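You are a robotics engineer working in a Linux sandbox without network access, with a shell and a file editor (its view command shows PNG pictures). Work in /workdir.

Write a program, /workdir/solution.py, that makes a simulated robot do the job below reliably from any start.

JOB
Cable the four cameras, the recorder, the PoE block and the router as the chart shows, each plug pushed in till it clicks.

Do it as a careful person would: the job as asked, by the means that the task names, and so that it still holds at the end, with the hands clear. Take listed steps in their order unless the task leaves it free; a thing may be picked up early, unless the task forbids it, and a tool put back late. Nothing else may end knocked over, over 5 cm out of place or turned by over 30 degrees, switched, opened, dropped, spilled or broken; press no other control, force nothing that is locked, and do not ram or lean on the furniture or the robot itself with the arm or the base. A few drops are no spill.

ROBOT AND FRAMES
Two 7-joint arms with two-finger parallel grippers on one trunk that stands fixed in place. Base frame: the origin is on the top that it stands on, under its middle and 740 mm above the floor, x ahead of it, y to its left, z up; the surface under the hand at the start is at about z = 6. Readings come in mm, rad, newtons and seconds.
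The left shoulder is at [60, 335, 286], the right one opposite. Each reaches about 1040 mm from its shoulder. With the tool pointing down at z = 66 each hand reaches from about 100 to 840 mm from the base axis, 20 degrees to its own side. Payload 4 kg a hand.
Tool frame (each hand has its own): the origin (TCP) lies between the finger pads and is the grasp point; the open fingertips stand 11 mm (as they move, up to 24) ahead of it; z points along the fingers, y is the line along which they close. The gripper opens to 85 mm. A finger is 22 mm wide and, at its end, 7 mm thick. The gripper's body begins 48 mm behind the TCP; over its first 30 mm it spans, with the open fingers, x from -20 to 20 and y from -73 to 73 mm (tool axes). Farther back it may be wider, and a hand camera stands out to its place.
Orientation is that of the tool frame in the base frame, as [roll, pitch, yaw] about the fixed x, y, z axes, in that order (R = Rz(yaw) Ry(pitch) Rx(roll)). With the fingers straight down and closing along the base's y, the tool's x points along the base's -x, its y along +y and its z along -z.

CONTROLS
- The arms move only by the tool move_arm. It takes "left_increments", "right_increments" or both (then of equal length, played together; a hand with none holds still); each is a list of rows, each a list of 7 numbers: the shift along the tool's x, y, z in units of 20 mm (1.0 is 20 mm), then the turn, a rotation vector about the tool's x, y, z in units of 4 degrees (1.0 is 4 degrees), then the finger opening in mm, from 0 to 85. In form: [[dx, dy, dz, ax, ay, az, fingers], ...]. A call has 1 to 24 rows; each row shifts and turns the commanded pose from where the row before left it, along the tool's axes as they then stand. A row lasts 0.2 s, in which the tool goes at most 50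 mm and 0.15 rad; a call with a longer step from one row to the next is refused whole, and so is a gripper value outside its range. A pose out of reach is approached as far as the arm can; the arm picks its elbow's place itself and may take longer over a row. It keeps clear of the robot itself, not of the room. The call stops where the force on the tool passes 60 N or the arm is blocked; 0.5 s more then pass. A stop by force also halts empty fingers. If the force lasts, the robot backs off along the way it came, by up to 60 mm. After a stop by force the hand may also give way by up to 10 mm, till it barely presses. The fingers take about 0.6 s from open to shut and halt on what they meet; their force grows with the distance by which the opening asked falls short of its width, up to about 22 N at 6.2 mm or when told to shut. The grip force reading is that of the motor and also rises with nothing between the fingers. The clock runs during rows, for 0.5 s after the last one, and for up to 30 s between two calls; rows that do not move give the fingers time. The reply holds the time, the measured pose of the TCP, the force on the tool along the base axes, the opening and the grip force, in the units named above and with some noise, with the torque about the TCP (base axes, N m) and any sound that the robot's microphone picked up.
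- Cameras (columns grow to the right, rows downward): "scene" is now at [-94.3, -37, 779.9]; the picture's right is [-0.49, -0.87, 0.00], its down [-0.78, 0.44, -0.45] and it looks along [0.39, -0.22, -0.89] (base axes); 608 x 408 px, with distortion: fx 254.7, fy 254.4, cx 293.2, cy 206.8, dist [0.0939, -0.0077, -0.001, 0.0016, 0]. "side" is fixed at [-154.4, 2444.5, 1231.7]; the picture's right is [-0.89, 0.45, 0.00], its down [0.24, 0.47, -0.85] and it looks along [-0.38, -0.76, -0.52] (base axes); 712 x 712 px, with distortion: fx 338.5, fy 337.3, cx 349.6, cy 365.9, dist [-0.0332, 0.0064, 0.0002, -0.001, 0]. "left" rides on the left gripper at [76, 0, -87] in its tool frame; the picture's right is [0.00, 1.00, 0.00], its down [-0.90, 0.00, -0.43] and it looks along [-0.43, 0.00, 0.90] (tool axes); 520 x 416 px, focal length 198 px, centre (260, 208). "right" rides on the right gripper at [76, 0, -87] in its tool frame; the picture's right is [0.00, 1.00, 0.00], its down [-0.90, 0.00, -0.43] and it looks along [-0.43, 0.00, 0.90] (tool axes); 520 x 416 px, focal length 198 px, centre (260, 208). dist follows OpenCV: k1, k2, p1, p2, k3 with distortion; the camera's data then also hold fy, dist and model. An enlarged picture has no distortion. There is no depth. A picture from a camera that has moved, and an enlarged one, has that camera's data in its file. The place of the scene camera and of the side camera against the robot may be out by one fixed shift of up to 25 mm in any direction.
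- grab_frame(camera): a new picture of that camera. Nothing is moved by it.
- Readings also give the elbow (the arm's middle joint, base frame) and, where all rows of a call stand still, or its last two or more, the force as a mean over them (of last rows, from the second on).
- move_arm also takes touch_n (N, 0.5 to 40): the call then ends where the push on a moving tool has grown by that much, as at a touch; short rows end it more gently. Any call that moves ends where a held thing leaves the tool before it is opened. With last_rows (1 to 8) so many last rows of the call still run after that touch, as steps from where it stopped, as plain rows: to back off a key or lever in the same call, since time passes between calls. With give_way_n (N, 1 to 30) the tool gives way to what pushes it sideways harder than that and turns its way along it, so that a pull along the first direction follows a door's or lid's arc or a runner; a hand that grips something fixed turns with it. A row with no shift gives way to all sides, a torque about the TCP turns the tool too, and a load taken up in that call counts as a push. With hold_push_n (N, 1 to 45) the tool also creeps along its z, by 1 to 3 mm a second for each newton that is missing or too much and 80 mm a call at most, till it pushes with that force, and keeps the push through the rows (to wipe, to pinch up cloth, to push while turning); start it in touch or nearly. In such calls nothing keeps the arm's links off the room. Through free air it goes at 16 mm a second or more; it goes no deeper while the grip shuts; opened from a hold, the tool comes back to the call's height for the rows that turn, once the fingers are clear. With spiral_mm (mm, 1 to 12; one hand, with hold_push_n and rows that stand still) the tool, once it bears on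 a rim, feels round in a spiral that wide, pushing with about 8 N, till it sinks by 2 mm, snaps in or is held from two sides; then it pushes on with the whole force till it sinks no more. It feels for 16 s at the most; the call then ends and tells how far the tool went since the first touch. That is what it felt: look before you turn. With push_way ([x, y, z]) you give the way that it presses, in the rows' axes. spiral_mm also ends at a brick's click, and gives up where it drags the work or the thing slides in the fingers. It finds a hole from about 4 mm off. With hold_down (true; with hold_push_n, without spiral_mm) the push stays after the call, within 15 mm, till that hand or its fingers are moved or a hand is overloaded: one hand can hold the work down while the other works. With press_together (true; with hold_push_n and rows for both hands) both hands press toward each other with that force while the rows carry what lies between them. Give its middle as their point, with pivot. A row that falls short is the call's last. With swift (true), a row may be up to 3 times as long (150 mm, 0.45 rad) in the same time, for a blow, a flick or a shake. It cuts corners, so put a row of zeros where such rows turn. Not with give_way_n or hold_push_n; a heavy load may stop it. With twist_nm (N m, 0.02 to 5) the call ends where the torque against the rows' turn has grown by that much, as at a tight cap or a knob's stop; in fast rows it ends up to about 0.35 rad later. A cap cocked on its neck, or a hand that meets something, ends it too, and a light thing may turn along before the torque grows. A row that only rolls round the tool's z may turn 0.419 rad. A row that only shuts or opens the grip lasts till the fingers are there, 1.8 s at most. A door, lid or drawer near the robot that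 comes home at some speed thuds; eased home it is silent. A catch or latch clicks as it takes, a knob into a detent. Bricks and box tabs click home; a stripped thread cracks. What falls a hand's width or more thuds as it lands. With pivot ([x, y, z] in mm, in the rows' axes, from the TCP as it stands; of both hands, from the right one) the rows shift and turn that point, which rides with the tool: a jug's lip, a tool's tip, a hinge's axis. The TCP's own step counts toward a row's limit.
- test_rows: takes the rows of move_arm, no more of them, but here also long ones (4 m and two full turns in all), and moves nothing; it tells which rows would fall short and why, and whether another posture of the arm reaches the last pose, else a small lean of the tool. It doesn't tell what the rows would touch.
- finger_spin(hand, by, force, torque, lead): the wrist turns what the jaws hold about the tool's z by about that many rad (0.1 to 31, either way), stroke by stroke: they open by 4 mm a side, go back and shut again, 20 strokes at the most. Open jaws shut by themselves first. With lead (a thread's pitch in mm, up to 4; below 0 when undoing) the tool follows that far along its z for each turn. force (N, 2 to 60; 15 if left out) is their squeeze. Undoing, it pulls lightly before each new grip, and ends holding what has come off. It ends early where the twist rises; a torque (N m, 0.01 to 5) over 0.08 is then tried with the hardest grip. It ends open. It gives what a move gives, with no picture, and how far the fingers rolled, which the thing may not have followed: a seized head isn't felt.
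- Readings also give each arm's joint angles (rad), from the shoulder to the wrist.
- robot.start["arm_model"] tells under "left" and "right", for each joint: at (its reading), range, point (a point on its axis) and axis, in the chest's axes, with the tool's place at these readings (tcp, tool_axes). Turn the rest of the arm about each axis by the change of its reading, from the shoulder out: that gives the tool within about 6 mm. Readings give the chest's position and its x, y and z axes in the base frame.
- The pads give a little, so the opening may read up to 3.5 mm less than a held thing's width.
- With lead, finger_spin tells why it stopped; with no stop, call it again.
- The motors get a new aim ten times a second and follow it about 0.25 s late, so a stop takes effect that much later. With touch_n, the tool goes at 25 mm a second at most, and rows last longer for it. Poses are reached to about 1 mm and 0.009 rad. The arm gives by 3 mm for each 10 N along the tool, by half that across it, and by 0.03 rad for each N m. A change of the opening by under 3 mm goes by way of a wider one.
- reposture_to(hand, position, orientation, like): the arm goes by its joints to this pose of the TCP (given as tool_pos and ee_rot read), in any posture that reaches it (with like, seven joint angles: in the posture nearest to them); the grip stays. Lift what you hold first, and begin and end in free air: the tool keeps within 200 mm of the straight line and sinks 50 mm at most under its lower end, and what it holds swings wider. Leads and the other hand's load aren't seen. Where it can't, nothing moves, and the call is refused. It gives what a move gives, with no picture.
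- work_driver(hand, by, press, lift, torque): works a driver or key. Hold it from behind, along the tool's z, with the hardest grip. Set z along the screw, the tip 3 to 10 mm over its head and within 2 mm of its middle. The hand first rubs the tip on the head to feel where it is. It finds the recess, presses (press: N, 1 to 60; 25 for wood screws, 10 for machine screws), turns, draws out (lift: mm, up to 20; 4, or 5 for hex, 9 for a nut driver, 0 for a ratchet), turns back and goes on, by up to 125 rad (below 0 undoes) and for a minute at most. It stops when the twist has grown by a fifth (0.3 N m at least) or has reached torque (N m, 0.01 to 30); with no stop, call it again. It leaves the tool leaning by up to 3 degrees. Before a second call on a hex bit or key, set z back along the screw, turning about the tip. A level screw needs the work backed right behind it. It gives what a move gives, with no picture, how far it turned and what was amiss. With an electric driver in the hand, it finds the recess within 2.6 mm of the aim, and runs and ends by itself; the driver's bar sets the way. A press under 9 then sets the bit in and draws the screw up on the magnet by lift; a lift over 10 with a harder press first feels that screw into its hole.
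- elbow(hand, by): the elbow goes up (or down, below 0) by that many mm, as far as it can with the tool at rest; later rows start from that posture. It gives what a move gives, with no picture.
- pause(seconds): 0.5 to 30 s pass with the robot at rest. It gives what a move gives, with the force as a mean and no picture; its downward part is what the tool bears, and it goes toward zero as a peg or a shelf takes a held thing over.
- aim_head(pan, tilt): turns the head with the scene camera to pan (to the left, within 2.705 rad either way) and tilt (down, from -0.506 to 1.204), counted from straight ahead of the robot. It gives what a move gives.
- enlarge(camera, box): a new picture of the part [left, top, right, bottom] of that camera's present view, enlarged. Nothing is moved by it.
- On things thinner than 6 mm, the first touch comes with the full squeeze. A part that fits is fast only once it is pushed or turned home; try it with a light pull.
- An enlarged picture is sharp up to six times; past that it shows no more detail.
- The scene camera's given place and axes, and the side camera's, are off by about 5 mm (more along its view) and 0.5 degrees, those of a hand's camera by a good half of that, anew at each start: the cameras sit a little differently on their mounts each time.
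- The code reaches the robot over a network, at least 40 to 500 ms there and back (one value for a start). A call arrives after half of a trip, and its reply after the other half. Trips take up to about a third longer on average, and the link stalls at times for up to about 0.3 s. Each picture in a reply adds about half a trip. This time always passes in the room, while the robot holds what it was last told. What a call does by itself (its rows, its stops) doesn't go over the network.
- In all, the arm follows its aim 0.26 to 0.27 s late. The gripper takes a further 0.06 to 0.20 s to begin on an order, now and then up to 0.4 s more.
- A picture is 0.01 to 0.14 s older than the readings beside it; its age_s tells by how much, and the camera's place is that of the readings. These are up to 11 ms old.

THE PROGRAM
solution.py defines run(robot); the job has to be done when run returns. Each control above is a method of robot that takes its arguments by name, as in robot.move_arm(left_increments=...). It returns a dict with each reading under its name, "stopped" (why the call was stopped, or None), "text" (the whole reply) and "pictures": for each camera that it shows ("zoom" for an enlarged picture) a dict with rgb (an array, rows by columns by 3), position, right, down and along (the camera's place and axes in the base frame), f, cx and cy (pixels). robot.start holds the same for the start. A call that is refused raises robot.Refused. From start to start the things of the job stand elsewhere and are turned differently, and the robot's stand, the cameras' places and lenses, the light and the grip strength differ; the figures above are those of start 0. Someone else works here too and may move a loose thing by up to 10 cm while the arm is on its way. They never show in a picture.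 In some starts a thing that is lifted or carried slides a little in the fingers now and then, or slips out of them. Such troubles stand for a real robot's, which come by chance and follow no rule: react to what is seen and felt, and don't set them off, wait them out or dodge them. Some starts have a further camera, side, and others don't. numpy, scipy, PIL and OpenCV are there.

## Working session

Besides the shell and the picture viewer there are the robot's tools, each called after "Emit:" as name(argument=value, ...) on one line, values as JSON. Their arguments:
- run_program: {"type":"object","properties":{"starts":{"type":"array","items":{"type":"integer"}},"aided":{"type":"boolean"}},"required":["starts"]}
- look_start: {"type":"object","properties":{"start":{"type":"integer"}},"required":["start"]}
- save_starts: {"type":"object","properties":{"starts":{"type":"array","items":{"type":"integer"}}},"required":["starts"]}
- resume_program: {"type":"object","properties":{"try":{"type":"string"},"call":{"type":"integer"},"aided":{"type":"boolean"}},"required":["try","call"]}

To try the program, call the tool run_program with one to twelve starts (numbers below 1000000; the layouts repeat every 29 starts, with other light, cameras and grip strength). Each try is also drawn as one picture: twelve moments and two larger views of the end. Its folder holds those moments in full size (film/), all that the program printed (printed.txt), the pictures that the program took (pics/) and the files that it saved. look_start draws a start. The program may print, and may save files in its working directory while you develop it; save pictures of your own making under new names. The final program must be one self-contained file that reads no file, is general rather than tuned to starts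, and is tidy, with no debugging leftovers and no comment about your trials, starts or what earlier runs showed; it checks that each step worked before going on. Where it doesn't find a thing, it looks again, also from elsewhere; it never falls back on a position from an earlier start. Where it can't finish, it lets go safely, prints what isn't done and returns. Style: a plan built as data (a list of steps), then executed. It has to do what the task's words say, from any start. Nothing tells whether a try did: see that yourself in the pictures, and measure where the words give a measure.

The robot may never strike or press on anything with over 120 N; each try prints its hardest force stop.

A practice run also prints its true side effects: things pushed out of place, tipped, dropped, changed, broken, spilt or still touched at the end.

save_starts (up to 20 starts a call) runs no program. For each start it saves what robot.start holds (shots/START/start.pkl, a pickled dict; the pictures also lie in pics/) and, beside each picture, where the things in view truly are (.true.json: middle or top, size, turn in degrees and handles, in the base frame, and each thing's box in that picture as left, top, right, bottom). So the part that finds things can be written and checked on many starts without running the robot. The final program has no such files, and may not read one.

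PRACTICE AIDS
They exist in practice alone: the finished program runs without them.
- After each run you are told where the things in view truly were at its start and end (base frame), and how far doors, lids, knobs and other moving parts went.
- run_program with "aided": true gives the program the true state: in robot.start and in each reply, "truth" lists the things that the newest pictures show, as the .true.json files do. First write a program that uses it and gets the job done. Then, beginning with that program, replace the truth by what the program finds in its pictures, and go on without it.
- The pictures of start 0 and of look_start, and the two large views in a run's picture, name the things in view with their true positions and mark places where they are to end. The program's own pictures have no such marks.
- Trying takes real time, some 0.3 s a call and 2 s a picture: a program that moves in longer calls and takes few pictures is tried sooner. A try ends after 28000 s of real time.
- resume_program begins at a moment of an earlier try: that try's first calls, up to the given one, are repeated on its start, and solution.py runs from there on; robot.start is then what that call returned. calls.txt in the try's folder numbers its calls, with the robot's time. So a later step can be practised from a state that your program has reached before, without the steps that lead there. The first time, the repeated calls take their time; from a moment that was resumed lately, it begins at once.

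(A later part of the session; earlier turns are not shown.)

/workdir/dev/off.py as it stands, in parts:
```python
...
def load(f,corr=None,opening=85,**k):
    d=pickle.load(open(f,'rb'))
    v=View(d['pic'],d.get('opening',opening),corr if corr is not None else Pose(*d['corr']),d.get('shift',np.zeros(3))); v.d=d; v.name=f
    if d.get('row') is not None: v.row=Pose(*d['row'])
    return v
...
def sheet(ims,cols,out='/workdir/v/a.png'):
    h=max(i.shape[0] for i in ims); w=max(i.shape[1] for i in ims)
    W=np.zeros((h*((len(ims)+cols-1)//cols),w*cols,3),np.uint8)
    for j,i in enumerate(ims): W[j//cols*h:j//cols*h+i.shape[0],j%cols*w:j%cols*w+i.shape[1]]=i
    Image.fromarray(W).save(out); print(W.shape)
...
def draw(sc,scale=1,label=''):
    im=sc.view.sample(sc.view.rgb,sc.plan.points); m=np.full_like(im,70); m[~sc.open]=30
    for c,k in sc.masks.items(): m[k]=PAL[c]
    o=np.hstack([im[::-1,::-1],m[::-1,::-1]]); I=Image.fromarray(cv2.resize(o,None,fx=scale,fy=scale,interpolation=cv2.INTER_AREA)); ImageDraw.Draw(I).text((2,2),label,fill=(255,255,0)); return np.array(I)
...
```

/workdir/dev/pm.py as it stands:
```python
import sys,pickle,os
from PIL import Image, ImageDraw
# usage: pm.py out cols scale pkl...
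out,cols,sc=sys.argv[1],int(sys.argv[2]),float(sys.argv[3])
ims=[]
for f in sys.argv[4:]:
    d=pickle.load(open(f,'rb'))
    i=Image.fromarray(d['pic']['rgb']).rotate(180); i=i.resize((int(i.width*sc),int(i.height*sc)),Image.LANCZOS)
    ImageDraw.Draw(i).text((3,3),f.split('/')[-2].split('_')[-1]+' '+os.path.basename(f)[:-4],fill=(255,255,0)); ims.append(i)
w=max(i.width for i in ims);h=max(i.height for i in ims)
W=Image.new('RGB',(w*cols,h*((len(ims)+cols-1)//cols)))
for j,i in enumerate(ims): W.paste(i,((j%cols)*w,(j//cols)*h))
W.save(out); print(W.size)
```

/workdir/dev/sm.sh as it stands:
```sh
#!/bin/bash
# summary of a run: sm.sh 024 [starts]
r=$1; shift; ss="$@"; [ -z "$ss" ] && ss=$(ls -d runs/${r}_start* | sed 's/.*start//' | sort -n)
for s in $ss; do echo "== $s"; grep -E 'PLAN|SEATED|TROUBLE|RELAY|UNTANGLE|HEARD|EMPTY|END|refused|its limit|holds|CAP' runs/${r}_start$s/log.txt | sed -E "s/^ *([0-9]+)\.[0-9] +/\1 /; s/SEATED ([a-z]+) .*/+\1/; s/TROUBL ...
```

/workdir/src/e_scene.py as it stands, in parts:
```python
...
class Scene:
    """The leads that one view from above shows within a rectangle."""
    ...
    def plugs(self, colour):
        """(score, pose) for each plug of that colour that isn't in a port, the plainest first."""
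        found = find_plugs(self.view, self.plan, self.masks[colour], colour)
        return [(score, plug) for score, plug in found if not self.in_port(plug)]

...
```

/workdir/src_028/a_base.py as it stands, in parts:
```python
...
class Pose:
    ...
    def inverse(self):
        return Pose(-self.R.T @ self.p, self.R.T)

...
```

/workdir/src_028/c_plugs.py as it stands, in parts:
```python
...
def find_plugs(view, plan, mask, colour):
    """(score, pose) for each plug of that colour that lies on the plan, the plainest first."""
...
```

```bash
cd /workdir; sed -n 401,760p src/g_job.py; cat src/z_exp.py
```

```text
            for u in np.linspace(0, 1, 2 + int(abs(swing) / 60))] + [goal]


def lookouts(plug, lean):
    """The hand's poses for a look down on a plug, the better one first."""
    return [hand_at(plug.level()([55, 0, 0]), plug.heading, min(lean, 0)).at_height(128), poised(plug, lean).at_height(128)]


def poised(plug, lean):
    """The hand's pose before it comes down on a plug, from which it sees that from behind."""
    return (plug.level() * plug_hold(lean)).moved(z=45)


class Lead:
    def __init__(self, cell, colour):
        self.cell, self.colour, self.ports = cell, colour, CHART[colour]
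        self.home = np.array([SURVEY_X, np.mean([place_of(port)[1] for port in self.ports])])
        self.last_seen = self.home   # the middle of the view that shows its loose plugs best
        self.tried = []

    @property
    def open_ports(self):
        return [port for port in self.ports if port not in self.cell.seated]

    @property
    def anchor(self):
        """The port that one end is in already, if any."""
        return next((self.cell.port(port) for port in self.ports if port in self.cell.seated), None)

    def other_port(self, port):
        return self.ports[port == self.ports[0]]

    def is_due(self, port):
        """A loose socket gets its plug last, for it couldn't hold the lead in place."""
        return port not in SOCKETS or self.anchor is not None

    # ------------------------------------------------------------ finding it

    def is_anchored_at(self, point):
        ports = [self.cell.port(port) for port in self.ports if port in self.cell.seated - SOCKETS.keys()]
        return any((np.abs(port.inverse()(point)[:2]) < (45, 9)).all() for port in ports)

    def loose_plugs(self, scene):
        """(score, pose) for the plugs that still lack their ports."""
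        return [(score, plug) for score, plug in scene.plugs(self.colour)
                if score > 0.5 or not self.is_anchored_at(plug(BOOT * X))][:len(self.open_ports)]

    def note_place(self, points):
        self.last_seen = np.minimum(self.cell.row.inverse()(points).mean(0)[:2] - (50, 0), (SURVEY_X, FAR))

    def look_for(self):
        """The scene about the lead's ports, the scene that shows the lead best, and its loose plugs in that."""
        def is_near(a, b, mm):
            return np.linalg.norm((a - b) * (1.5, 1)) < mm

        tiles = sorted(np.array(TILES), key=lambda spot: abs(spot[1] - self.last_seen[1]))
        spots, visited, sights = [self.home, self.last_seen, *tiles], [], []
        while spots and len(sights) < 6:
            spot = spots.pop(0)
            if any(is_near(spot, other, 90) for other in visited):
                continue
            scene = self.cell.survey(spot)
            plugs, points = self.loose_plugs(scene), scene.plan.points[scene.lead(self.colour)]
            note('plugs', self.colour, [(round(float(score), 2), self.cell.row.inverse() * plug) for score, plug in plugs])  #dev
            plain = [plug.p for score, plug in plugs if score > PLAIN]
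            visited.append(spot)
            sights.append(((len(points) > 600, len(plain), len(points)), scene, plugs))
            if len(points) > 600:
                self.note_place(plain or points + 50 * X)
                if plain and is_near(self.last_seen, spot, 160 if len(plain) == len(self.open_ports) else 90):
                    break
                spots = [self.last_seen, *([] if plain else spots)]
        return sights[0][1], *max(sights, key=lambda sight: sight[0])[1:]

    def port_for(self, scene, plug, others):
        """The port for a plug, by the leg of the lead's U that it ends, and whether that is plain to see."""
        if self.anchor is not None:
            return self.open_ports[0], True
        offset = (plug.inverse()(others[0].p)[1] - others[0].inverse()(plug.p)[1]) / 4 if others else scene.offset(self.colour, plug)
        return self.ports[int(offset > 0)], abs(offset) > 15

    # ------------------------------------------------------------ choosing what to do

    def swing(self, plug, port):
        """How far the plug is to turn on its way, so that the lead ends without a loop."""
        heading = wrapped(plug.heading - self.cell.row.heading)
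        if self.anchor is None:
            return -heading
        bent = 90 if plug.p[1] > self.anchor.p[1] else 270
        return (0 if port == self.ports[0] else 360) - (bent + wrapped(heading - bent))

    def trip(self, plug, way, arms, leans):
        """How the plug can be picked up and taken along the way, or None."""
        hands = sorted(itertools.product(arms, leans), key=lambda hand: 20 * arms.index(hand[0]) + abs(hand[1]))
        for rank, (arm, lean) in itertools.product((0, 1), hands):
            lookout = lookouts(plug, lean)[rank]
            if arm.can([lookout, poised(plug, lean), *(pose * plug_hold(lean) for pose in (lying(plug), *way))]):
                return Trip(arm, lean, lookout, way)
        return None

    def trip_to(self, plug, port):
        """How the plug can be taken from the bench to a stop before its port, and then into that; or None."""
        inside = self.cell.port(port).ahead(SEATED - TIP)
        stop = self.cell.row * STANDBY if port in SOCKETS else inside.ahead(-SEATED - 10)
        if self.anchor is None:
            way = [*lifted(plug, stop.ahead(-10).at_height(45)), stop, inside]
        else:
            way = [*swung(plug, stop, self.swing(plug, port)), inside]
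        if port in SOCKETS:
            return self.trip(plug, way, [self.cell.right], [JOIN_LEAN])
        return self.trip(plug, way, self.cell.arms_for((plug.p[1] + inside.p[1]) / 2), PORT_LEANS)

    def picks(self, home, scene, plugs):
        """The ways to get hold of the lead, each with a cost."""
        room = home.room(but=self.colour)
        for score, plug in plugs:
            port, sure = self.port_for(scene, plug, [other for plain, other in plugs if other is not plug and plain > PLAIN])
            trip = self.trip_to(plug, port) if sure and self.is_due(port) else None
            cost = 3 * (score < PLAIN) + min(6, boot_grip(scene, plug, self.colour, trip.lean if trip else 0).entries[0].cost)
            if trip is None:
                cost += 6
            elif self.anchor is None:
                rest = self.cell.row * rest_of(self.colour, port)
                cost += abs(trip.lean) / 20 + min(4, max(0, 28 - home.plan.value(room, rest(PLUG_LINE)).min()) / 5)
            yield Pick(cost, plug, port, 'boot', trip)
            yield Pick(11 + 3 * (score < PLAIN), plug, port, 'cable', None)
        for end in scene.cable_ends(self.colour):
            if self.anchor is None or np.linalg.norm(end.p - self.anchor.p) > 50:
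                yield Pick(16, end, self.port_for(scene, end, [])[0], 'end', None)

    def choose(self, picks):
        """The cheapest pick, shunning what was tried in vain."""
        def cost(pick):
            return pick.cost + 4 * sum(np.linalg.norm(pick.plug.p - old.plug.p) < 15 and pick.kind == old.kind for old in self.tried)

        pick = min(picks, key=cost, default=None)
        if pick is None:
            raise Trouble(f'the {self.colour} lead was not found')
        note('pick', cost(pick), pick.port, self.cell.row.inverse() * pick.plug, pick.kind, pick.trip and (pick.trip.arm.name, pick.trip.lean))  #dev
        self.tried.append(pick)
        return pick

    # ------------------------------------------------------------ doing it

    def look_down(self, plug, trip):
        """The scene close around a plug."""
        arm = trip.arm
        arm.other.park()
        arm.travel(arm.pose.at_height(max(arm.pose.p[2], 150)), trip.lookout.at_height(150), trip.lookout, opening=28,
                   then=[poised(plug, trip.lean), *(pose * plug_hold(trip.lean) for pose in (lying(plug), *trip.way))])
        middle = plug([-20, 0, 0])
        view = arm.look(middle, 210)
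        keep(view, 'above_' + self.colour, guess=(plug.p, plug.R))  #dev
        return Scene(view, self.cell.row, middle[:2] - 85, middle[:2] + 85, 0.5)

    def inspect(self, scene, plug, trip):
        """Looks at a plug from behind as well; gives its pose, and whether its latch is up."""
        near = [pose for _, pose in scene.plugs(self.colour) if np.linalg.norm(pose.p - plug.p) < 25
                and abs(wrapped(pose.heading - plug.heading)) < 30]
        if not near:
            raise Trouble(f'the {self.colour} plug is no longer where it was seen')
        trip.arm.move(poised(near[0], trip.lean), rest=1)
        views = [scene.view, trip.arm.look(near[0].p, 90)]
        keep(views[1], 'behind_' + self.colour, guess=(near[0].p, near[0].R))  #dev
        pattern = plug_pattern(self.colour, 1.2)
        plug, score = pattern.fit(views, near[0].moved(z=3), (5, 4, 6, 15, 15, 8), (1.5, 0.7))
        plug, share = pattern.refine(views, plug, plug, (5, 5, 5, 10, 10, 10))
        latch = with_latch(Pattern(), 1.2).scores(views, plug, np.zeros((1, 6)), 0.7)[0]
        note('inspect', self.colour, self.cell.row.inverse() * plug, score, share, latch)  #dev
        return (plug, True) if latch > 0.27 else (near[0], False)

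    def advance(self):
        """Takes a loose plug into its port, or else lays it so that this can be done."""
        note('ADVANCE', self.colour, self.open_ports, 'call', getattr(self.cell, 'n', 0))  #dev
        home, wide, plugs = self.look_for()
        _, plug, port, kind, direct = self.choose(self.picks(home, wide, plugs))
        trip = direct or self.trip(plug, [], self.cell.arms_for(plug.p[1]), RELAY_LEANS)
        if trip is None:
            raise Trouble(f'no hand reaches the {self.colour} plug')
        scene, upside_down = self.look_down(plug, trip), kind == 'end'
        if kind == 'boot':
            plug, latch_up = self.inspect(scene, plug, trip)
            if not latch_up:
                kind, upside_down = 'cable', scene.covered(plug, (3, 23), (-5, 6), but=self.colour) < 25
        if kind == 'boot' and direct:
            self.connect(trip, scene, plug, port, home)
        else:
            port = self.other_port(port) if upside_down and self.anchor is None else port
            grip_on = boot_grip if kind == 'boot' else cable_grip
            self.relay(wide, scene, plug, port, (grip_on(scene, plug, self.colour, lean) for lean in RELAY_LEANS))

    def connect(self, trip, scene, plug, port, home):
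        """Picks a plug up and pushes it into its port."""
        arm = trip.arm
        pick_up(arm, scene, plug, self.colour, boot_grip(scene, plug, self.colour, trip.lean))
        see_held(arm, self.colour)
        if port in SOCKETS and lean_of(arm.load) < JOIN_LEAN - 6:
            raise Trouble(f'the {self.colour} plug has turned in the fingers')
        carry(arm, trip.way[:-1], then=trip.way[-1:])
        self.last_seen = self.home
        if port in SOCKETS:
            self.cell.sockets[port].join(arm, self.colour, home)
        else:
            plug_in(self.cell, arm, self.colour, port)
        note('SEATED', self.colour, port)  #dev

    def relay(self, wide, scene, plug, port, grips):
        """Lays a plug at a clear place, as the one for that port."""
        start = lying(plug)
        hands = ((arm, grip) for grip in grips if grip for arm in self.cell.arms_for(start.p[1]))
        hands = list(itertools.islice(((arm, grip) for arm, grip in hands if arm.can([start * grip.hold])), 4))
        for spot, (arm, grip) in itertools.product(self.clear_spots(wide, plug, port), hands):
            over = spot.moved(z=20)
            if self.anchor is not None:
                way = swung(start, over, wrapped(spot.heading - start.heading))
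            else:
                way = lifted(start, over) if grip.width > 10 else toppled(start, over, side_of(self.colour, port))
            route = [pose * grip.hold for pose in (start.moved(z=45), start, *way, spot)]
            if arm.can(route):
                break
        else:
            raise Trouble(f'the {self.colour} plug cannot be laid elsewhere')
        note('RELAY', arm.name, grip.width, lean_of(grip.hold.inverse()), 'to', self.cell.row.inverse() * spot, port)  #dev
        arm.other.park()
        arm.travel(arm.pose.at_height(max(arm.pose.p[2], 110)), route[0].at_height(110), route[0], then=route[1:])
        pick_up(arm, scene, plug, self.colour, grip)
        self.note_place([spot.p])
        carry(arm, way, then=[spot])
        put_down(arm, 5.5)
        let_go(arm)

    def clear_spots(self, scene, plug, port):
        """Poses at which the plug would lie free, the best for its way to the port first."""
        room, goal = scene.room(but=self.colour), self.cell.port(port).ahead(-75)
        if self.anchor is not None:
            rest = self.cell.row * rest_of(self.colour, self.other_port(port))
            spots = [rest.ahead(x, y) for x in (0, -30, -60) for y in (0, -20, 20)]
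            return sorted(spots, key=lambda spot: -min(28, scene.plan.value(room, spot(PLUG_LINE)).min()))
        points = scene.plan.points[::12, ::12].reshape(-1, 3)
        points = points[np.abs(self.cell.row.inverse()(points)[:, 0] + 105) < 60]
        lines = np.vstack([PLUG_LINE, PLUG_LINE + (-13, 110 * side_of(self.colour, port), 0)])
        spots, chosen = [], []
        for part in (1, 0.7, 0.4):
            facing = Pose.at((0, 0, 0), plug.heading + np.clip(self.swing(plug, port) * part, -130, 130))
            clear = scene.plan.value(room, points[:, None] + facing(lines)).min(1)
            worth = np.minimum(clear, 28) - np.linalg.norm(points - goal.p, axis=1) / 12 + 4 * part
            spots += [(value, facing.moved(*point)) for value, point in zip(worth, points)]
        for _, spot in sorted(spots, key=lambda entry: -entry[0]):
            if len(chosen) < 24 and all(np.linalg.norm(spot.p - other.p) + abs(wrapped(spot.heading - other.heading)) > 45
                                        for other in chosen):
                chosen.append(spot)
        return chosen


# ---------------------------------------------------------------- the plan

Step = namedtuple('Step', 'action arguments')

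# A loose lead in the row's frame: its left and right boot (None if hidden), its points, and how much of others lies on it.
Lie = namedtuple('Lie', 'boots points under')


def loop_of(colour):
    """Roughly where a lead lies once both its plugs are in."""
    left, right = (place_of(port)[1] for port in CHART[colour])
    around = np.linspace(0, np.pi, 60)
    depth = np.sqrt(180 ** 2 - (0.6 * (left - right)) ** 2)
    return np.column_stack([-depth * np.sqrt(np.abs(np.sin(around))), right + (left - right) * np.cos(around / 2) ** 2])


def hindrance(lies, socket_order, colour, earlier):
    """How hard a lead is to deal with when the earlier ones are plugged in and the rest still lie loose."""
    def crowding(point, things, reach):
        return 1 if point is None else np.clip((reach - cdist([point], np.vstack([[(FAR, FAR)], *things])).min()) / 16, 0, 1)

    later = set(CHART) - earlier - {colour}
    cost = 100 * (colour == socket_order[1] and socket_order[0] in later)
    if colour not in lies:
        return cost + len(later)
    loops, loose = [loop_of(other) for other in earlier], [lies[other].points for other in later if other in lies]
    boots = [5 * crowding(boot, loops + loose, 26) for boot in lies[colour].boots]
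    rests = [rest_of(colour, port)(-10 * X)[:2] for port in CHART[colour]]
    rests = [6 * crowding(rest, loops, 34) + 3 * crowding(rest, loose, 26) for rest in rests]
    cost += min(sum(lies[colour].under[other] for other in later) / 8, 5)
    if CHART[colour][0] not in SOCKETS:
        return cost + min(np.add(boots, rests))
    before_sockets = any(((points[:, 0] > -55) & (np.abs(points[:, 1] - 86) < 35)).any() for points in loose)
    return cost + min(boots[0] + 4, boots[1]) + rests[1] + 4 * before_sockets + 1.5 * ('white' in later)


class Job:
    def __init__(self, robot):
        self.cell = Cell(robot)
        self.leads = {colour: Lead(self.cell, colour) for colour in CHART}

    def see_leads(self):
        """How each lead lies, from the view that shows it best."""
        lies, ranks, to_row = {}, {}, self.cell.row.inverse()
        for spot in TILES:
            scene = self.cell.survey(spot)
            for colour, lead in self.leads.items():
                plugs = [plug for score, plug in scene.plugs(colour)[:2] if score > PLAIN]
                boots = {lead.port_for(scene, plug, [other for other in plugs if other is not plug])[0]: to_row(plug(BOOT * X))[:2]
                         for plug in plugs}
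                rank = len(boots), -sum(abs(y - spot[1]) for _, y in boots.values())
                if rank > ranks.get(colour, (0, 0)):
                    ranks[colour] = rank
                    lead.note_place([plug.p for plug in plugs])
                    lies[colour] = Lie([boots.get(port) for port in lead.ports],
                                       to_row(scene.plan.points[scene.lead(colour)])[::7, :2], scene.lying_on(colour))
        return lies

    def make_plan(self):
        """The steps: the leads in the order that hinders least, a look over the work, and what is left."""
        lies = self.see_leads()
        self.cell.attempt(self.cell.sockets['camera C'].check_caught)
        socket_order = ('red', 'orange') if self.cell.sockets['camera C'].caught else ('orange', 'red')
        costs = {(colour, earlier): hindrance(lies, socket_order, colour, earlier) for colour in CHART for count in range(len(CHART))
                 for earlier in map(frozenset, itertools.combinations(set(CHART) - {colour}, count))}
        order = min(itertools.permutations(CHART),
                    key=lambda order: sum(costs[colour, frozenset(order[:i])] for i, colour in enumerate(order)))
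        note('PLAN', [(colour, round(float(costs[colour, frozenset(order[:i])]), 1)) for i, colour in enumerate(order)])  #dev
        connecting = [Step(self.connect, (colour,)) for colour in order]
        checking = [Step(self.cell.attempt, (self.check, spot)) for spot in TILES]
        return [*connecting * 3, *checking, *connecting * 3]

    def connect(self, colour):
        """Works on a lead till it is in, or has failed twice."""
        lead, failures = self.leads[colour], 0
        for _ in range(5):
            if lead.open_ports and failures < 2:
                failures += not self.cell.attempt(lead.advance)

    def check(self, spot):
        """Takes back each port about that spot which is empty while a plug of its lead lies loose."""
        scene = self.cell.survey(spot)
        for colour, ports in CHART.items():
            empty = {port for port in ports if port in PORTS and scene.is_empty(self.cell.port(port), colour)}
            if empty & self.cell.seated: note('EMPTY', colour, empty)  #dev
            if empty & self.cell.seated and any(score > 0.5 for score, _ in scene.plugs(colour)):
                self.cell.seated -= empty


CAP = 1900  #dev
def run(robot):
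    job = Job(robot)
    try:
        job.cell.learn()
        for step in job.make_plan():
            step.action(*step.arguments)
    except Trouble as trouble:
        print(trouble)
    for arm in (job.cell.left, job.cell.right):
        job.cell.free(arm)
        with suppress(Trouble):
            arm.park()
    missing = [f'{colour} to {port}' for colour, lead in job.leads.items() for port in lead.open_ports]
    note('END', missing)  #dev
    print('not done: ' + ', '.join(missing) if missing else 'all plugs are in')


def which(robot):
    for k in range(29):
        s = pickle.load(open(f'/workdir/shots/{k}/start.pkl', 'rb'))
        if np.abs(np.array(s['left_tool_pos']) - robot.start['left_tool_pos']).max() < 2 and np.abs(np.array(s['right_tool_pos']) - robot.start['right_tool_pos']).max() < 2:
            return k


def truth_plugs(cell, colour):
    t = cell.robot.grab_frame(camera='scene').get('truth') or []
    return t


def x1(job):
    cell = job.cell; arm = cell.right
    cell.left.move(hand_at((400, 450, 400)))
    def trial(pose, joint, value, branch):
        Q = arm.chain.postures([pose])[0][0, branch][6:-6]
        q = Q[np.argmin(np.abs(np.abs(Q[:, joint]) - value) + 0.001 * np.abs(np.arange(len(Q)) - len(Q) // 2))]
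        try: arm.reposture(pose, q)
        except Trouble: return
        note('TRIAL', joint, value, 'asked', q, 'got', arm.joints)
        arm.move(rest=8); note('  still', arm.joints)
        for dz, mm in ((20, 5), (-20, 5), (40, 20), (-40, 20), (20, 2), (-20, 2)):
            arm.move(arm.aim.moved(z=dz), mm=mm); note('  moved', dz, mm, arm.joints)
    for v in (2.5, 2.65, 2.8, 2.95): trial(hand_at((420, -150, 200)), 6, v, 0)
    for v in (2.5, 2.7, 2.9): trial(hand_at((420, -250, 200)), 4, v, 1)
    for x in (330, 300, 280, 265): trial(hand_at((x, -335, 150), 50), 3, 2.4, 0)


def free_plug(job, colour, tag):
    cell = job.cell
    t = cell.robot.grab_frame(camera='scene').get('truth')
    pickle.dump((tag, t, cell.row.p), open('truths.pkl', 'ab'))


def grab(job, colour, y):
    lead, cell = job.leads[colour], job.cell
    wide = cell.survey((SURVEY_X, y))
    plugs = lead.loose_plugs(wide)
    note('plugs', [(round(float(s), 2), cell.row.inverse() * p) for s, p in plugs])
    plug = min((p for s, p in plugs), key=lambda p: p.p[1])
    trip = lead.trip(plug, [], [cell.left], RELAY_LEANS)
    scene = lead.look_down(plug, trip)
    plug, up = lead.inspect(scene, plug, trip)
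    note('LATCH UP', up)
    return lead, trip, scene, plug


def x2(job):
    cell = job.cell; cell.learn(); arm = cell.left
    lead, trip, scene, plug = grab(job, 'orange', 200)
    goal = cell.row * Pose((-75, 30, 45))
    way = lifted(plug, goal)
    arm.travel(poised(plug, trip.lean), then=[p * plug_hold(trip.lean) for p in way])
    pick_up(arm, scene, plug, 'orange', boot_grip(scene, plug, 'orange', trip.lean))
    carry(arm, way[:3], then=way[3:])
    other = cell.right
    other.travel(hand_at(cell.row((-110, -170, 170)), 0) * Pose(R=turn(X, 0)), opening=85)
    other.move(Pose(other.aim.p, turn(X, 50) @ other.aim.R))
    def trace(tag):
        r = cell.robot.grab_frame(camera='right')
        keep(other.view(r['pictures']['right']), tag)
        note(tag, 'held', cell.row.inverse() * arm.pose * arm.load, [(k['name'][:6], np.round(cell.row.inverse()(k['centre'])).tolist()) for k in r.get('truth', []) if 'orange patch plug' in k['name']])
    for z in (320, 280, 255, 230, 200, 160, 120, 80, 45):
        carry(arm, [goal.at_height(z)]); trace('straight')
    for dx, dy in ((10, 60), (40, 60)):
        carry(arm, [goal.at_height(320), goal.moved(dx, dy).at_height(320)])
        for z in (250, 200, 160, 120, 80, 45):
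            u = (z - 45) / 205
            carry(arm, [goal.moved(dx * u, dy * u).at_height(z)]); trace('slant')


def x2b(job, far):
    cell = job.cell; cell.learn(); arm = cell.left
    y = 200
    for n in range(4):
        lead, trip, scene, plug = grab(job, 'orange', y)
        grip = cable_grip(scene, plug, 'orange', 0)
        start = lying(plug)
        spot = cell.row * Pose((-90, 175, 5))
        over = spot.moved(z=20)
        way = toppled(start, over, -1) if not far else [*lifted(start, over.ahead(y=-130).at_height(230)), over.ahead(y=-60).at_height(110), over]
        route = [pose * grip.hold for pose in (start.moved(z=45), start, *way, spot)]
        arm.travel(arm.pose.at_height(max(arm.pose.p[2], 110)), route[0].at_height(110), route[0], then=route[1:])
        pick_up(arm, scene, plug, 'orange', grip)
        carry(arm, way[:3], then=way[3:])
        keep(cell.right.look(arm.pose.p - 120 * Z, 2000), 'hang')
        keep(arm.look(arm.pose.p, 500), 'hang')
        carry(arm, way[3:], then=[spot])
        put_down(arm, 5.5); let_go(arm)
        y = 130
    grab(job, 'orange', y)


def x3(job):
    cell = job.cell; cell.learn(); job.see_leads()
    cell.attempt(cell.sockets['camera C'].check_caught)
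    note('CAUGHT', cell.sockets['camera C'].caught)
    for colour in ('red', 'orange'):
        job.connect(colour)
    cell.left.other.park(); cell.attempt(cell.sockets['camera C'].find)
    note('END', cell.seated)


CAP = 800
def run(robot):
    k = which(robot); job = Job(robot)
    if k == 6: x1(job)
    elif k == 8: x2(job)
    elif k in (25, 26): x2b(job, k == 26)
    else: x3(job)
```

```bash
cd /workdir; ls runs | tail -40; ls runs/028_start2 | head -30; cat dev/s2.sh dev/pp.sh dev/lg.sh; cat dev/off.py; ls dev; ls tries 2>/dev/null | tail -5; ls
```

```text
025_start2
025_start21
025_start23
025_start27
025_start4
025_start7
026_start0
026_start1
026_start10
026_start11
026_start14
026_start17
026_start23
026_start3
026_start4
026_start5
026_start6
026_start9
027_start6
028_start10
028_start13
028_start14
028_start17
028_start19
028_start2
028_start21
028_start27
028_start4
028_start5
028_start7
028_start9
029_start13
029_start14
029_start17
029_start23
029_start25
029_start26
029_start4
029_start6
029_start8
001_left_cal.pkl
002_left_cal.pkl
003_left_cal.pkl
004_left_cal.pkl
005_left_cal.pkl
006_right_cal.pkl
007_right_cal.pkl
008_right_cal.pkl
009_right_cal.pkl
010_right_cal.pkl
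011_survey.pkl
012_survey.pkl
013_survey.pkl
014_sockets.pkl
015_survey.pkl
016_above_white.pkl
017_behind_white.pkl
018_held_white.pkl
019_held_white.pkl
020_survey.pkl
021_above_white.pkl
022_behind_white.pkl
023_held_white.pkl
024_held_white.pkl
025_survey.pkl
026_survey.pkl
027_above_orange.pkl
028_behind_orange.pkl
029_held_orange.pkl
030_held_orange.pkl
#!/bin/bash
dev/sm.sh "$@" | sed 's/RELAY \(.\)[a-z]* \([0-9]*\) [^;]*/R\1\2/g; s/PLAN \[\([^;]*\)\]/P \1/; s/ arm has no room for its way/-noroom/g; s/a cable was caught on its way/CAUGHT/g; s/ hand lost what it held/-lost/g; s/something lay in fingers way/inway/g; s/fingers did not shut on thing as they should/badshut/g; s/ hand did not get where it was sent/-notthere/g; s/ plug is no longer where it was seen/-gone/g; s/ plug does not sit well in fingers/-sitsbad/g; s/socket of camera //g; s/ plug cannot be laid elsewhere/-nolay/g; s/no hand reaches /noreach-/g' | python3 -c "
import sys,re
for l in sys.stdin:
    out=[];prev=None;n=0
    for e in l.rstrip().split(';'):
        k=re.sub(r'^\d+ ','',e)
        if k==prev and k[:1]!='+': n+=1; continue
        if n: out[-1]+=' x%d'%(n+1)
        n=0; prev=k; out.append(e)
    print(';'.join(out))"
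#!/bin/bash
# pp.sh run cols scale start:num ...
r=$1;c=$2;s=$3;shift 3; f=""
for a in "$@"; do f="$f $(ls runs/${r}_start${a%%:*}/$(printf %03d ${a##*:})_*.pkl)"; done
python3 dev/pm.py v/a.png $c $s $f
#!/bin/bash
# usage: lg.sh run from to [extra exclude]
awk -v a=$2 -v b=$3 '$1>=a && $1<=b' runs/$1/log.txt | grep -v "travel\|marks\|calibration\|stopped\|letter\|costs\|PLAN\|harder\|opening${4:+\\|$4}" | sed 's/np.float64//g; s/ -0.0 0.0>/>/g; s/ 5.1 |/ |/g' | cut -c1-140
import sys,pickle,glob,json,os
sys.path.insert(0,'/workdir')
import numpy as np
np.set_printoptions(precision=2,suppress=True,linewidth=170)
src=''.join(open(f'/workdir/src/{p}.py').read() for p in os.environ.get('PARTS','a_base b_pattern c_things c_plugs c_sockets d_arm').split())
exec(compile(src,'parts','exec'))
def note(*a): 
    if VERB[0]: print(*a)
VERB=[False]
def load(f,corr=None,opening=85,**k):
    d=pickle.load(open(f,'rb'))
    v=View(d['pic'],d.get('opening',opening),corr if corr is not None else Pose(*d['corr']),d.get('shift',np.zeros(3))); v.d=d; v.name=f
    if d.get('row') is not None: v.row=Pose(*d['row'])
    return v
from PIL import Image, ImageDraw
def cal_run(r,h,row):
    vs=[load(f'/workdir/runs/{r}/{h}_cal{i}.pkl',Pose()) for i in range(4)]
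    px=[find_marks(v,row) for v in vs]
    def un(x): return Pose(x[:3],Rotation.from_rotvec(np.radians(x[3:6])).as_matrix()),Pose.at([*x[6:8],x[9]],x[8])
    def mis(x):
        c,P=un(x); out=[x[:3]/3,x[3:6]/.3,x[9:]/1.5]
        for v,p in zip(vs,px):
            v.camera=v.given*c; out.append((v.project(P(RECORDER_MARKS))-p).ravel()/.15)
        return np.concatenate(out)
    return un(least_squares(mis,[0]*6+[*row.p[:2],0,0]).x)
def patch(v,frame,o,ex,ey,w,h,res,step=5,label=''):
    """ortho patch; o = local point at top-left, ex/ey unit local directions"""
    i,j=np.meshgrid(np.arange(int(w/res)),np.arange(int(h/res)))
    o,ex,ey=map(lambda a:np.array(a,float),(o,ex,ey))
    P=frame(o+i[...,None]*res*ex+j[...,None]*res*ey)
    I=Image.fromarray(v.sample(v.rgb,P)); d=ImageDraw.Draw(I)
    for t in np.arange(-1000,1000,1.0):
        u=(t-o@np.abs(ex))*ex.sum()/res
        if 0<=u<I.width:
            d.line([u,0,u,3 if t%step else 8],fill=(255,0,0))
            if t%step==0: d.text((u+2,8),'%g'%t,fill=(255,0,0))
        u=(t-o@np.abs(ey))*ey.sum()/res
        if 0<=u<I.height:
            d.line([0,u,3 if t%step else 8,u],fill=(255,0,0))
            if t%step==0: d.text((10,u-5),'%g'%t,fill=(255,0,0))
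    d.text((30,I.height-12),label,fill=(0,255,0))
    return np.array(I)
def sheet(ims,cols,out='/workdir/v/a.png'):
    h=max(i.shape[0] for i in ims); w=max(i.shape[1] for i in ims)
    W=np.zeros((h*((len(ims)+cols-1)//cols),w*cols,3),np.uint8)
    for j,i in enumerate(ims): W[j//cols*h:j//cols*h+i.shape[0],j%cols*w:j%cols*w+i.shape[1]]=i
    Image.fromarray(W).save(out); print(W.shape)
exec(compile(open('/workdir/src/e_scene.py').read(),'scene','exec'))
PAL={'white':(255,255,255),'black':(0,255,0),'red':(255,0,0),'orange':(255,160,0),'pink':(255,150,220),'purple':(120,0,255)}
def draw(sc,scale=1,label=''):
    im=sc.view.sample(sc.view.rgb,sc.plan.points); m=np.full_like(im,70); m[~sc.open]=30
    for c,k in sc.masks.items(): m[k]=PAL[c]
    o=np.hstack([im[::-1,::-1],m[::-1,::-1]]); I=Image.fromarray(cv2.resize(o,None,fx=scale,fy=scale,interpolation=cv2.INTER_AREA)); ImageDraw.Draw(I).text((2,2),label,fill=(255,255,0)); return np.array(I)
def whole(files,scale=1.0,label=''):
    vs=[load(f) for f in files]; row=vs[0].row
    pl=Plan(row.p[:2]+(-330,-650),row.p[:2]+(90,330),5,1/scale); out=np.zeros(pl.points.shape,np.uint8); best=np.full(pl.points.shape[:2],1e9)
    for v in vs:
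        d=np.abs(pl.points[...,1]-v.camera.p[1])+1e6*~v.shows(pl.points); k=(d<best)&(d<1e6); out[k]=v.sample(v.rgb,pl.points)[k]; best[k]=d[k]
    I=Image.fromarray(out[::-1,::-1]); ImageDraw.Draw(I).text((2,2),label,fill=(255,255,0)); return np.array(I)
b.sh
ba.py
build.sh
cal4.npy
drift.py
fake.py
g_job_old.txt
geo.py
kin.py
lay.py
lg.sh
lib0.py
lib1.py
lint.py
mont.py
off.py
pm.py
pp.sh
rows.pkl
s2.sh
second.py
sm.sh
sub.py
sv.py
t1.py
t2.py
t_a.py
t_b.py
t_cal.py
t_det.py
t_ev.py
t_flip.py
t_ins.py
t_join.py
t_kin.py
t_lay.py
t_lay2.py
t_left.py
t_pivot.py
t_ray.py
t_reach.py
t_row.py
t_smoke.py
t_sock.py
t_stack.py
t_tr.py
t_tri.py
t_why.py
takes.py
tr.py
wh.py
__pycache__
dev
pics
runs
shots
solution.py
src
src_019
src_024
src_026
src_028
start0
v
```

```bash
cd /workdir; dev/s2.sh 028 2 | head -80; dev/pp.sh 028 2 1.0 2:94 2:96
```

```text
== 2
106 P white 3.6 orange 2.3 red 5.4 pink 0.0 purple 0.0 black 0.0;176 +white;231 +white;325 +orange;372 ! badshut x2;529 +red;553 ! badshut;937 ! plug did not click;1057 +pink;1103 +pink;1227 +purple;1268 +purple;1369 +black;1412 Rr5;1422 ! badshut;1473 Rr5;1483 ! badshut;1527 ! CAUGHT;1564 ! badshut;1694 +red;1740 Rr5 x2;1886 +black;1902 CAP;
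(1040, 416)
```

View /workdir/v/a.png

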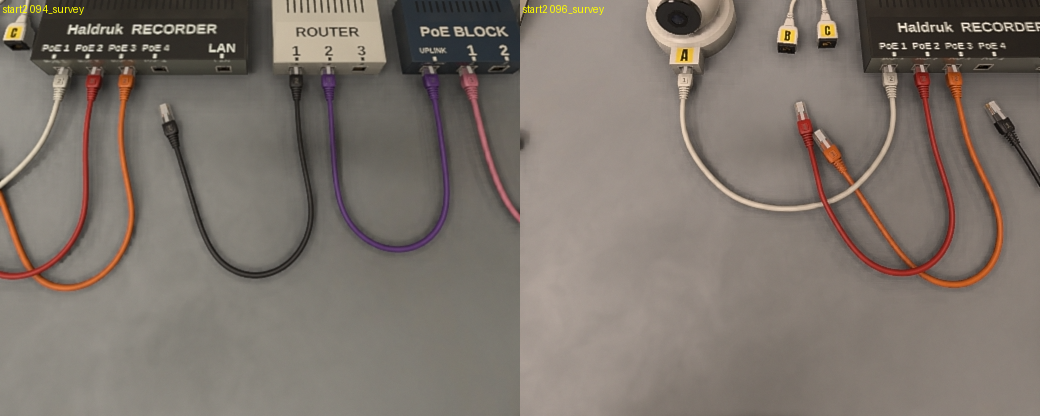

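```bash
cd /workdir; dev/s2.sh 028; dev/s2.sh 026
```

```text
== 2
106 P white 3.6 orange 2.3 red 5.4 pink 0.0 purple 0.0 black 0.0;176 +white;231 +white;325 +orange;372 ! badshut x2;529 +red;553 ! badshut;937 ! plug did not click;1057 +pink;1103 +pink;1227 +purple;1268 +purple;1369 +black;1412 Rr5;1422 ! badshut;1473 Rr5;1483 ! badshut;1527 ! CAUGHT;1564 ! badshut;1694 +red;1740 Rr5 x2;1886 +black;1902 CAP;
== 4
95 P white 0.0 orange 0.0 red 5.4 pink 0.0 purple 0.0 black 0.0;232 +white;280 +white;357 +orange;390 ! badshut;425 HEARD thud;425 ! CAUGHT;524 +red;634 +red;718 +pink;792 +pink;804 ! right-noroom;900 +purple;943 +purple;1058 +black;1110 +black;1166 ! C was not found x5;1213 Rr13;1249 Rr5;1260 ! inway;1283 ! badshut;1297 Rr5;1307 ! inway;1348 Rr5;1359 ! inway;1376 Rr5;1387 ! inway;1402 Rr5;1414 ! inway;1437 Rr5;1449 ! inway;1482 ! orange-nolay;1507 Rr5;1521 ! CAUGHT;1538 END [orange to camera C];
== 5
90 P purple 0.0 orange 1.5 white 0.0 black 0.0 pink 0.0 red 5.4;219 +purple;271 +purple;334 +orange;460 stopped left force on tool passed its limit at 60 N readings <464.0 86.8 75.4 | -179.3 -29.6 -179.8> [2.5 ;474 +orange;582 +white;623 +white;720 +black;767 +black;849 +pink;900 +pink;980 +red;1150 +red;1178 END [];
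== 7
103 P purple 0.0 orange 1.5 white 0.4 red 9.4 pink 0.0 black 0.0;197 +purple;238 +purple;329 +orange;449 +orange;532 +white;571 +white;591 Rr13;706 +red;730 ! right-noroom;886 +red;890 ! right-noroom;981 +pink;1041 +pink;1148 +black;1166 ! black-gone;1201 ! CAUGHT;1262 ! black-gone;1281 ! black-nolay;1310 ! CAUGHT x2;1438 ! black-gone;1454 Rr5;1465 ! CAUGHT;1511 ! black-nolay;1545 ! CAUGHT;1606 Rr5;1688 Rl5;1730 ! left-noroom x2;1738 END [black to router 1];
== 9
105 P white 3.5 orange 0.0 red 5.4 pink 0.0 purple 0.0 black 0.0;152 ! left-lost;233 +white;309 +white;404 +orange;436 ! badshut;488 ! CAUGHT;606 +red;663 ! inway x2;819 +pink;881 +pink;979 +purple;1016 +purple;1113 +black;1155 +black;1209 ! badshut;1218 ! right-noroom x21;1260 END [orange to camera C red to camera B];
== 10
107 P white 0.0 orange 1.9 red 5.9 pink 0.0 purple 0.0 black 0.0;190 +white;246 +white;288 ! inway;334 Rl13;481 ! orange-sitsbad;569 +red;589 ! right-noroom;629 ! CAUGHT;648 ! right-notthere;756 +pink;796 +pink;880 +purple;916 +purple;972 ! CAUGHT;1016 ! noreach-black plug;1104 +orange;1141 ! right-lost;1296 +orange;1324 ! CAUGHT;1489 +red;1512 ! noreach-black plug;1574 ! CAUGHT;1630 ! noreach-black plug x7;1900 CAP;
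== 13
105 P orange 1.5 white 0.0 red 5.4 purple 1.0 black 0.0 pink 0.2;139 HEARD thud;225 +orange;260 ! right-noroom x2;344 ! badshut;415 +white;459 +white;551 +red;634 ! B does not sit well in fingers;665 ! badshut x9;985 +purple;1031 +purple;1134 +black;1220 +black;1259 ! CAUGHT x2;1426 ! badshut;1781 ! plug did not click;1843 Rr5;1862 ! inway;1902 CAP;
== 14
123 P white 0.0 orange 4.0 pink 3.8 red 5.4 purple 0.0 black 0.0;157 HEARD thud;241 +white;284 +white;340 ! inway;368 Rl13;513 +orange;586 ! cable of camera C is caught;723 +orange;733 ! right-notthere;840 +pink;913 +pink;950 Rl5;956 ! left-noroom;1000 Rl5;1111 Rr5 x3;1421 +purple;1465 +purple;1487 ! noreach-black plug;1560 ! CAUGHT;1595 Rr5 x5;1905 CAP;
== 17
105 P orange 1.5 white 0.0 red 5.4 purple 0.0 black 0.0 pink 0.0;283 +orange;314 ! right-noroom x2;398 HEARD thud;433 +white;470 +white;556 +red;588 HEARD thud;588 stopped right force on tool passed its limit at 198 N reading <272.0 106.7 168.6 | -155.6 51.8 168.5> [0.3;588 ! CAUGHT;652 ! B was not found x5;774 +purple;812 +purple;860 ! CAUGHT x2;1011 +pink;1058 +pink;1181 +orange;1194 Rr5;1228 HEARD thud;1236 ! red-gone x2;1284 Rr13;1409 +black;1430 ! black-gone x2;1464 ! red-gone;1479 Rr5;1510 stopped right force on tool passed its limit at 65 N readings <273.5 76.0 144.6 | 164.8 3.3 177.3> [-0.5 ;1510 ! right-notthere;1521 ! right-noroom;1547 ! black-nolay;1581 ! badshut;1607 ! right-lost;1640 ! black-gone;1661 ! black-nolay;1680 ! right-lost;1694 Rr5 x4;1841 ! right-noroom x2;1855 Rr5 x2;1902 CAP;
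== 19
113 P orange 1.5 white 0.0 red 5.9 purple 0.0 black 0.8 pink 0.0;230 ! orange-sitsbad;311 +orange;440 +orange;531 +white;575 +white;688 +red;734 ! badshut;781 ! right-lost;854 +purple;890 +purple;977 +black;1019 +black;1111 +pink;1156 +pink;1168 Rr5;1793 holds [32.17 -34.87 16.18] [-0.6 0.2 3.4] 0;1807 +red;1846 END [];
== 21
114 P white 0.0 orange 1.0 pink 0.1 red 5.4 purple 0.0 black 0.0;210 +white;253 +white;303 ! inway;335 Rl13;490 +orange;525 ! badshut;647 +pink;720 +pink;811 +red;829 ! badshut;866 ! right-lost;957 +purple;1010 +purple;1148 +black;1191 +black;1200 refused it found no way there; nothing moved;1203 refused it found no way there; nothing moved;1203 ! robot refused reposture_to;1245 HEARD thud;1245 ! right-lost;1289 ! badshut;1365 ! hand could not lean over B;1426 ! right-lost;1475 ! orange-gone x2;1582 ! CAUGHT;1679 ! left-lost;1734 ! CAUGHT x2;1900 CAP;
== 27
111 P orange 1.5 white 0.0 red 5.8 black 0.0 purple 0.0 pink 0.0;223 +orange;260 ! right-noroom x2;386 +white;434 +white;555 +red;563 ! red-gone x2;680 +black;710 ! CAUGHT;755 ! black-sitsbad;869 +purple;936 +purple;1024 ! pink-sitsbad;1081 ! inway;1094 ! right-noroom x5;1242 +black;1345 +pink;1392 +pink;1461 Rr5;1775 holds [10.03 -0.63 -0.3] [-0.4 0.0 3.3] 0;1796 +orange;1901 CAP;
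== 0
81 P white 2.4 orange 0.0 pink 0.0 red 0.0 purple 0.0 black 0.0;152 +white;205 +white;216 Rl16;337 +orange;516 +orange;606 +pink;614 Rr16;682 +pink;714 Rr28;839 +red;945 +red;1024 +purple;1060 +purple;1181 +black;1222 +black;1242 END [];
== 1
100 P white 0.0 orange 0.0 pink 0.0 purple 0.1 red 1.4 black 0.0;212 +white;269 +white;336 +orange;363 ! right-lost;479 +orange;511 refused it found no way there; nothing moved;590 +pink;638 +pink;731 +purple;749 ! inway x2;789 Rr16;858 +purple;882 ! inway;905 Rr28;1030 +red;1120 ! B does not sit well in fingers x5;1317 Rr19;1327 ! inway;1360 ! CAUGHT;1496 +black;1538 +black;1582 ! CAUGHT x2;1772 +red;1825 END [];
== 3
93 P orange 1.5 white 0.0 red 1.0 pink 0.0 purple 0.0 black 0.0;166 +orange;268 +orange;268 ! right-noroom x6;359 +red;418 ! left-lost;496 +red;594 +pink;652 +pink;745 +purple;788 +purple;920 +black;963 +black;1039 +white;1114 +white;1138 END [];
== 4
82 P white 0.0 orange 0.0 red 0.0 black 0.0 pink 0.0 purple 0.0;113 ! left-lost;211 +white;251 +white;323 +orange;429 ! C found no flat place;465 ! inway x9;843 Rr16;950 ! inway x10;1525 +red;1534 Rr19;1544 ! inway;1557 Rr16;1566 ! inway;1584 Rr19;1592 ! inway;1606 Rr16;1620 ! badshut;1638 Rr19;1788 +black;1803 ! inway x2;1838 Rr16;1882 ! inway;1896 ! black-gone;1902 CAP;
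== 5
67 P white 0.0 orange 0.0 black 0.0 pink 0.0 red 0.0 purple 0.0;207 +white;235 Rr19;242 ! inway;276 Rr16;349 ! inway;434 +white;452 ! inway;468 Rr28;475 ! inway;489 Rr16;497 ! inway;512 Rr16;642 +orange;652 Rr19;713 Rr16 x2;872 ! left-noroom x2;942 ! black-nolay x2;1072 ! right-noroom;1134 ! CAUGHT;1226 +pink;1268 +pink;1285 ! left-noroom x2;1311 Rl16;1315 ! left-noroom;1342 Rl16;1475 +red;1544 ! CAUGHT;1636 ! purple-sitsbad;1720 +purple;1752 +purple;1760 Rr16;1768 ! inway;1784 Rr19;1793 ! inway;1807 Rr16;1815 ! inway;1831 Rr19;1840 ! inway;1856 Rr19;1864 ! inway;1880 Rr19;1888 ! inway;1903 CAP;
== 6
83 P orange 1.5 white 0.0 pink 0.0 red 0.0 purple 0.0 black 0.0;182 +orange;288 +orange;310 ! white-sitsbad;333 ! inway;403 +white;470 +white;559 +pink;595 +pink;696 +red;706 Rr19;829 +red;910 +purple;928 ! inway x2;962 Rr16;1000 ! inway;1013 Rr16;1102 ! badshut x4;1231 Rr16;1345 +black;1359 ! inway;1372 Rr16;1408 ! inway x2;1440 Rr16 x2;1535 +black;1565 Rr16;1575 ! badshut;1596 ! inway;1610 Rr16;1649 ! inway x2;1684 Rr16;1722 ! inway;1735 Rr16;1772 ! inway;1812 +purple;1819 END [];
== 9
76 P white 3.2 orange 0.0 red 0.0 black 0.0 pink 0.0 purple 0.0;139 +white;175 +white;238 +orange;253 Rl19;267 ! inway;282 Rl16;358 ! left-lost;418 ! CAUGHT;430 HEARD thud;460 ! orange-nolay;506 Rl16;514 ! inway;584 ! red-sitsbad;617 ! inway;633 Rl28 x2;758 ! left-lost;775 Rr28;848 Rr16;975 +black;991 ! inway x3;1053 Rr16;1061 ! inway;1145 +pink;1156 ! right-noroom x2;1167 ! right-notthere;1181 Rr16;1256 ! pink-sitsbad;1354 +purple;1368 ! inway x2;1401 Rr16;1438 ! inway;1452 Rr16;1498 ! orange-nolay;1548 Rl16;1557 ! inway;1579 ! orange-nolay;1633 Rr16;1645 ! inway;1664 Rl16;1673 ! inway;1687 Rl16;1696 ! inway;1779 +red;1793 ! red-nolay;1839 Rr16;1907 CAP;
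== 10
93 P white 0.0 orange 1.1 red 0.0 pink 0.0 purple 0.0 black 0.0;162 +white;199 +white;218 Rl28;352 +orange;487 +orange;561 +red;745 holds [4.07 1.31 8.63] [1.3 0.1 1.0] 0;823 ! red-sitsbad;874 Rl16;883 ! badshut;922 Rl16;931 ! badshut;969 Rl16;978 ! badshut;1017 Rl16;1026 ! badshut;1064 Rr28;1193 +pink;1259 +pink;1342 ! purple-sitsbad x2;1471 +purple;1491 ! inway x2;1547 Rr16;1587 ! right-noroom;1608 ! noreach-black plug;1629 ! right-noroom;1652 ! noreach-black plug;1685 Rr16;1685 ! right-noroom;1706 ! noreach-black plug;1745 Rl16;1759 ! CAUGHT;1806 Rl16;1816 ! badshut;1856 Rl16;1869 ! CAUGHT;1900 CAP;
== 11
73 P white 0.0 orange 0.0 pink 5.0 red 0.0 purple 0.0 black 0.0;166 +white;210 +white;303 +orange;405 +orange;486 +pink;519 +pink;550 Rr16;671 +red;771 +red;848 +purple;881 +purple;976 +black;1029 +black;1061 END [];
== 14
84 P white 0.0 orange 2.5 black 0.0 pink 3.5 red 0.0 purple 0.0;120 HEARD thud;195 +white;236 +white;257 ! inway;284 Rl28;420 +orange;546 +orange;568 ! right-noroom;632 Rr28;754 Rr16;844 ! black-nolay;914 Rr16;926 ! badshut;970 Rr16;991 ! badshut;1086 +pink;1110 ! badshut;1135 ! inway;1150 Rr16;1160 ! inway x3;1235 ! right-noroom x2;1269 Rr16;1335 HEARD thud;1378 Rl16;1530 +red;1582 ! left-noroom x5;1700 +purple;1765 +purple;1778 ! black-nolay x2;1873 Rl16;1908 CAP;
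== 17
98 P orange 1.5 white 0.0 red 0.0 purple 0.0 black 0.0 pink 0.0;225 +orange;326 +orange;326 ! right-noroom;411 +white;468 +white;548 +red;596 ! left-noroom x10;700 Rr16;762 ! left-noroom x10;967 +purple;1002 +purple;1031 Rr28;1106 ! inway;1171 +black;1220 +black;1309 ! pink-sitsbad;1384 +pink;1392 Rr16;1429 ! inway;1472 +pink;1485 Rr16 x2;1566 Rr19;1642 ! left-noroom x10;1743 Rr16 x3;1898 ! left-noroom;1901 CAP;
== 23
75 P orange 1.5 red 1.5 pink 0.0 purple 0.0 white 0.0 black 0.0;197 +orange;221 ! orange plug has turned in fingers;311 ! C found no flat place x2;449 +orange;539 +red;646 +red;723 +pink;786 +pink;885 +purple;920 +purple;996 +white;1033 +white;1127 +black;1178 +black;1203 END [];
```

```bash
cd /workdir; grep -n "plugs black\|pick\|RELAY\|inspect black" runs/028_start2/log.txt | tail -32 | cut -c1-170; cat > /tmp/t.py <<'E'
exec(open('dev/off.py').read())
f=glob.glob('runs/028_start2/094*')[0]
v=load(f); row=v.row
mid=v.tool.p-(45,0,290)
sc=Scene(v,row,mid[:2]-(190,250),mid[:2]+(190,250),1.0)
print([(s,row.inverse()*p) for s,p in find_plugs(v,sc.plan,sc.masks['black'],'black')])
print([(s,row.inverse()*p) for s,p in sc.plugs('black')])
sheet([draw(sc,1.2)],1)
E
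python3 /tmp/t.py
```

```text
494:1231.0 pick 0.0 router 2 <-55.0 -242.0 3.3 | 21.0 -0.0 0.0> boot ('right', 0)
514:1270.5 plugs black []
518:1283.3 plugs black [(0.67, <-148.7 -559.0 3.3 | -9.2 -0.0 0.0>), (0.42, <-138.9 -467.1 3.3 | -10.3 -0.0 0.0>)]
519:1283.3 pick 0.0 router 1 <-148.7 -559.0 3.3 | -9.2 -0.0 0.0> boot ('right', 0)
525:1295.0 inspect black <-148.2 -558.7 4.1 | -10.5 0.3 -0.0> 0.54 0.61 0.66
548:1371.5 plugs black []
552:1379.0 plugs black []
556:1391.9 plugs black [(0.54, <-53.5 -107.3 3.3 | 22.3 -0.0 0.0>)]
557:1391.9 pick 16 recorder LAN <-52.0 -103.0 3.3 | 35.5 -0.0 0.0> end None
564:1412.2 RELAY right 5 0.0 to <-73.4 -138.1 5.0 | 20.0 -0.0 0.0> recorder LAN
575:1434.7 plugs black []
580:1442.3 plugs black []
585:1454.9 plugs black [(0.55, <-53.7 -105.3 3.3 | 23.5 -0.0 0.0>)]
586:1454.9 pick 20 recorder LAN <-49.0 -110.0 3.3 | 8.5 -0.0 0.0> end None
594:1473.2 RELAY right 5 0.0 to <-73.4 -138.1 5.0 | 20.0 -0.0 0.0> recorder LAN
606:1495.0 pick 3.14 camera C <-81.8 62.3 3.3 | 33.0 -0.0 0.0> boot ('right', 27)
622:1542.3 pick 8.87 camera C <-87.4 68.9 3.3 | 34.0 -0.0 0.0> boot ('right', 27)
638:1585.9 pick 0.0 camera B <-29.7 76.0 3.3 | -6.0 -0.0 0.0> boot ('right', 27)
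684:1697.2 plugs black []
691:1708.3 plugs black []
695:1723.0 plugs black [(0.55, <-53.9 -103.5 3.3 | 23.9 -0.0 0.0>)]
696:1723.0 pick 24 recorder LAN <-50.0 -107.0 3.3 | 13.7 -0.0 0.0> end None
702:1740.2 RELAY right 5 0.0 to <-73.4 -138.1 5.0 | 20.0 -0.0 0.0> recorder LAN
711:1771.3 plugs black []
716:1784.9 plugs black [(0.55, <-46.9 -100.0 3.3 | 23.9 -0.0 0.0>)]
724:1804.0 plugs black []
725:1804.0 pick 24 recorder LAN <-46.0 -95.0 3.3 | 38.8 -0.0 0.0> end None
729:1814.0 RELAY right 5 0.0 to <-80.2 -119.3 5.0 | 20.0 -0.0 0.0> recorder LAN
736:1841.7 plugs black [(0.7, <-63.1 -103.6 3.3 | 26.8 -0.0 0.0>)]
737:1841.7 pick 0.0 recorder LAN <-63.1 -103.6 3.3 | 26.8 -0.0 0.0> boot ('right', 0)
741:1849.2 inspect black <-62.5 -103.1 4.2 | 26.6 0.5 -0.2> 0.67 0.72 0.71
762:1889.1 pick 10 camera C <-82.3 80.8 3.3 | 37.0 -0.0 0.0> boot ('right', 27)
[(np.float64(0.4900673769964886), <-15.8 -233.1 3.3 | 0.0 -0.0 0.0>)]
[]
(456, 1200, 3)
```

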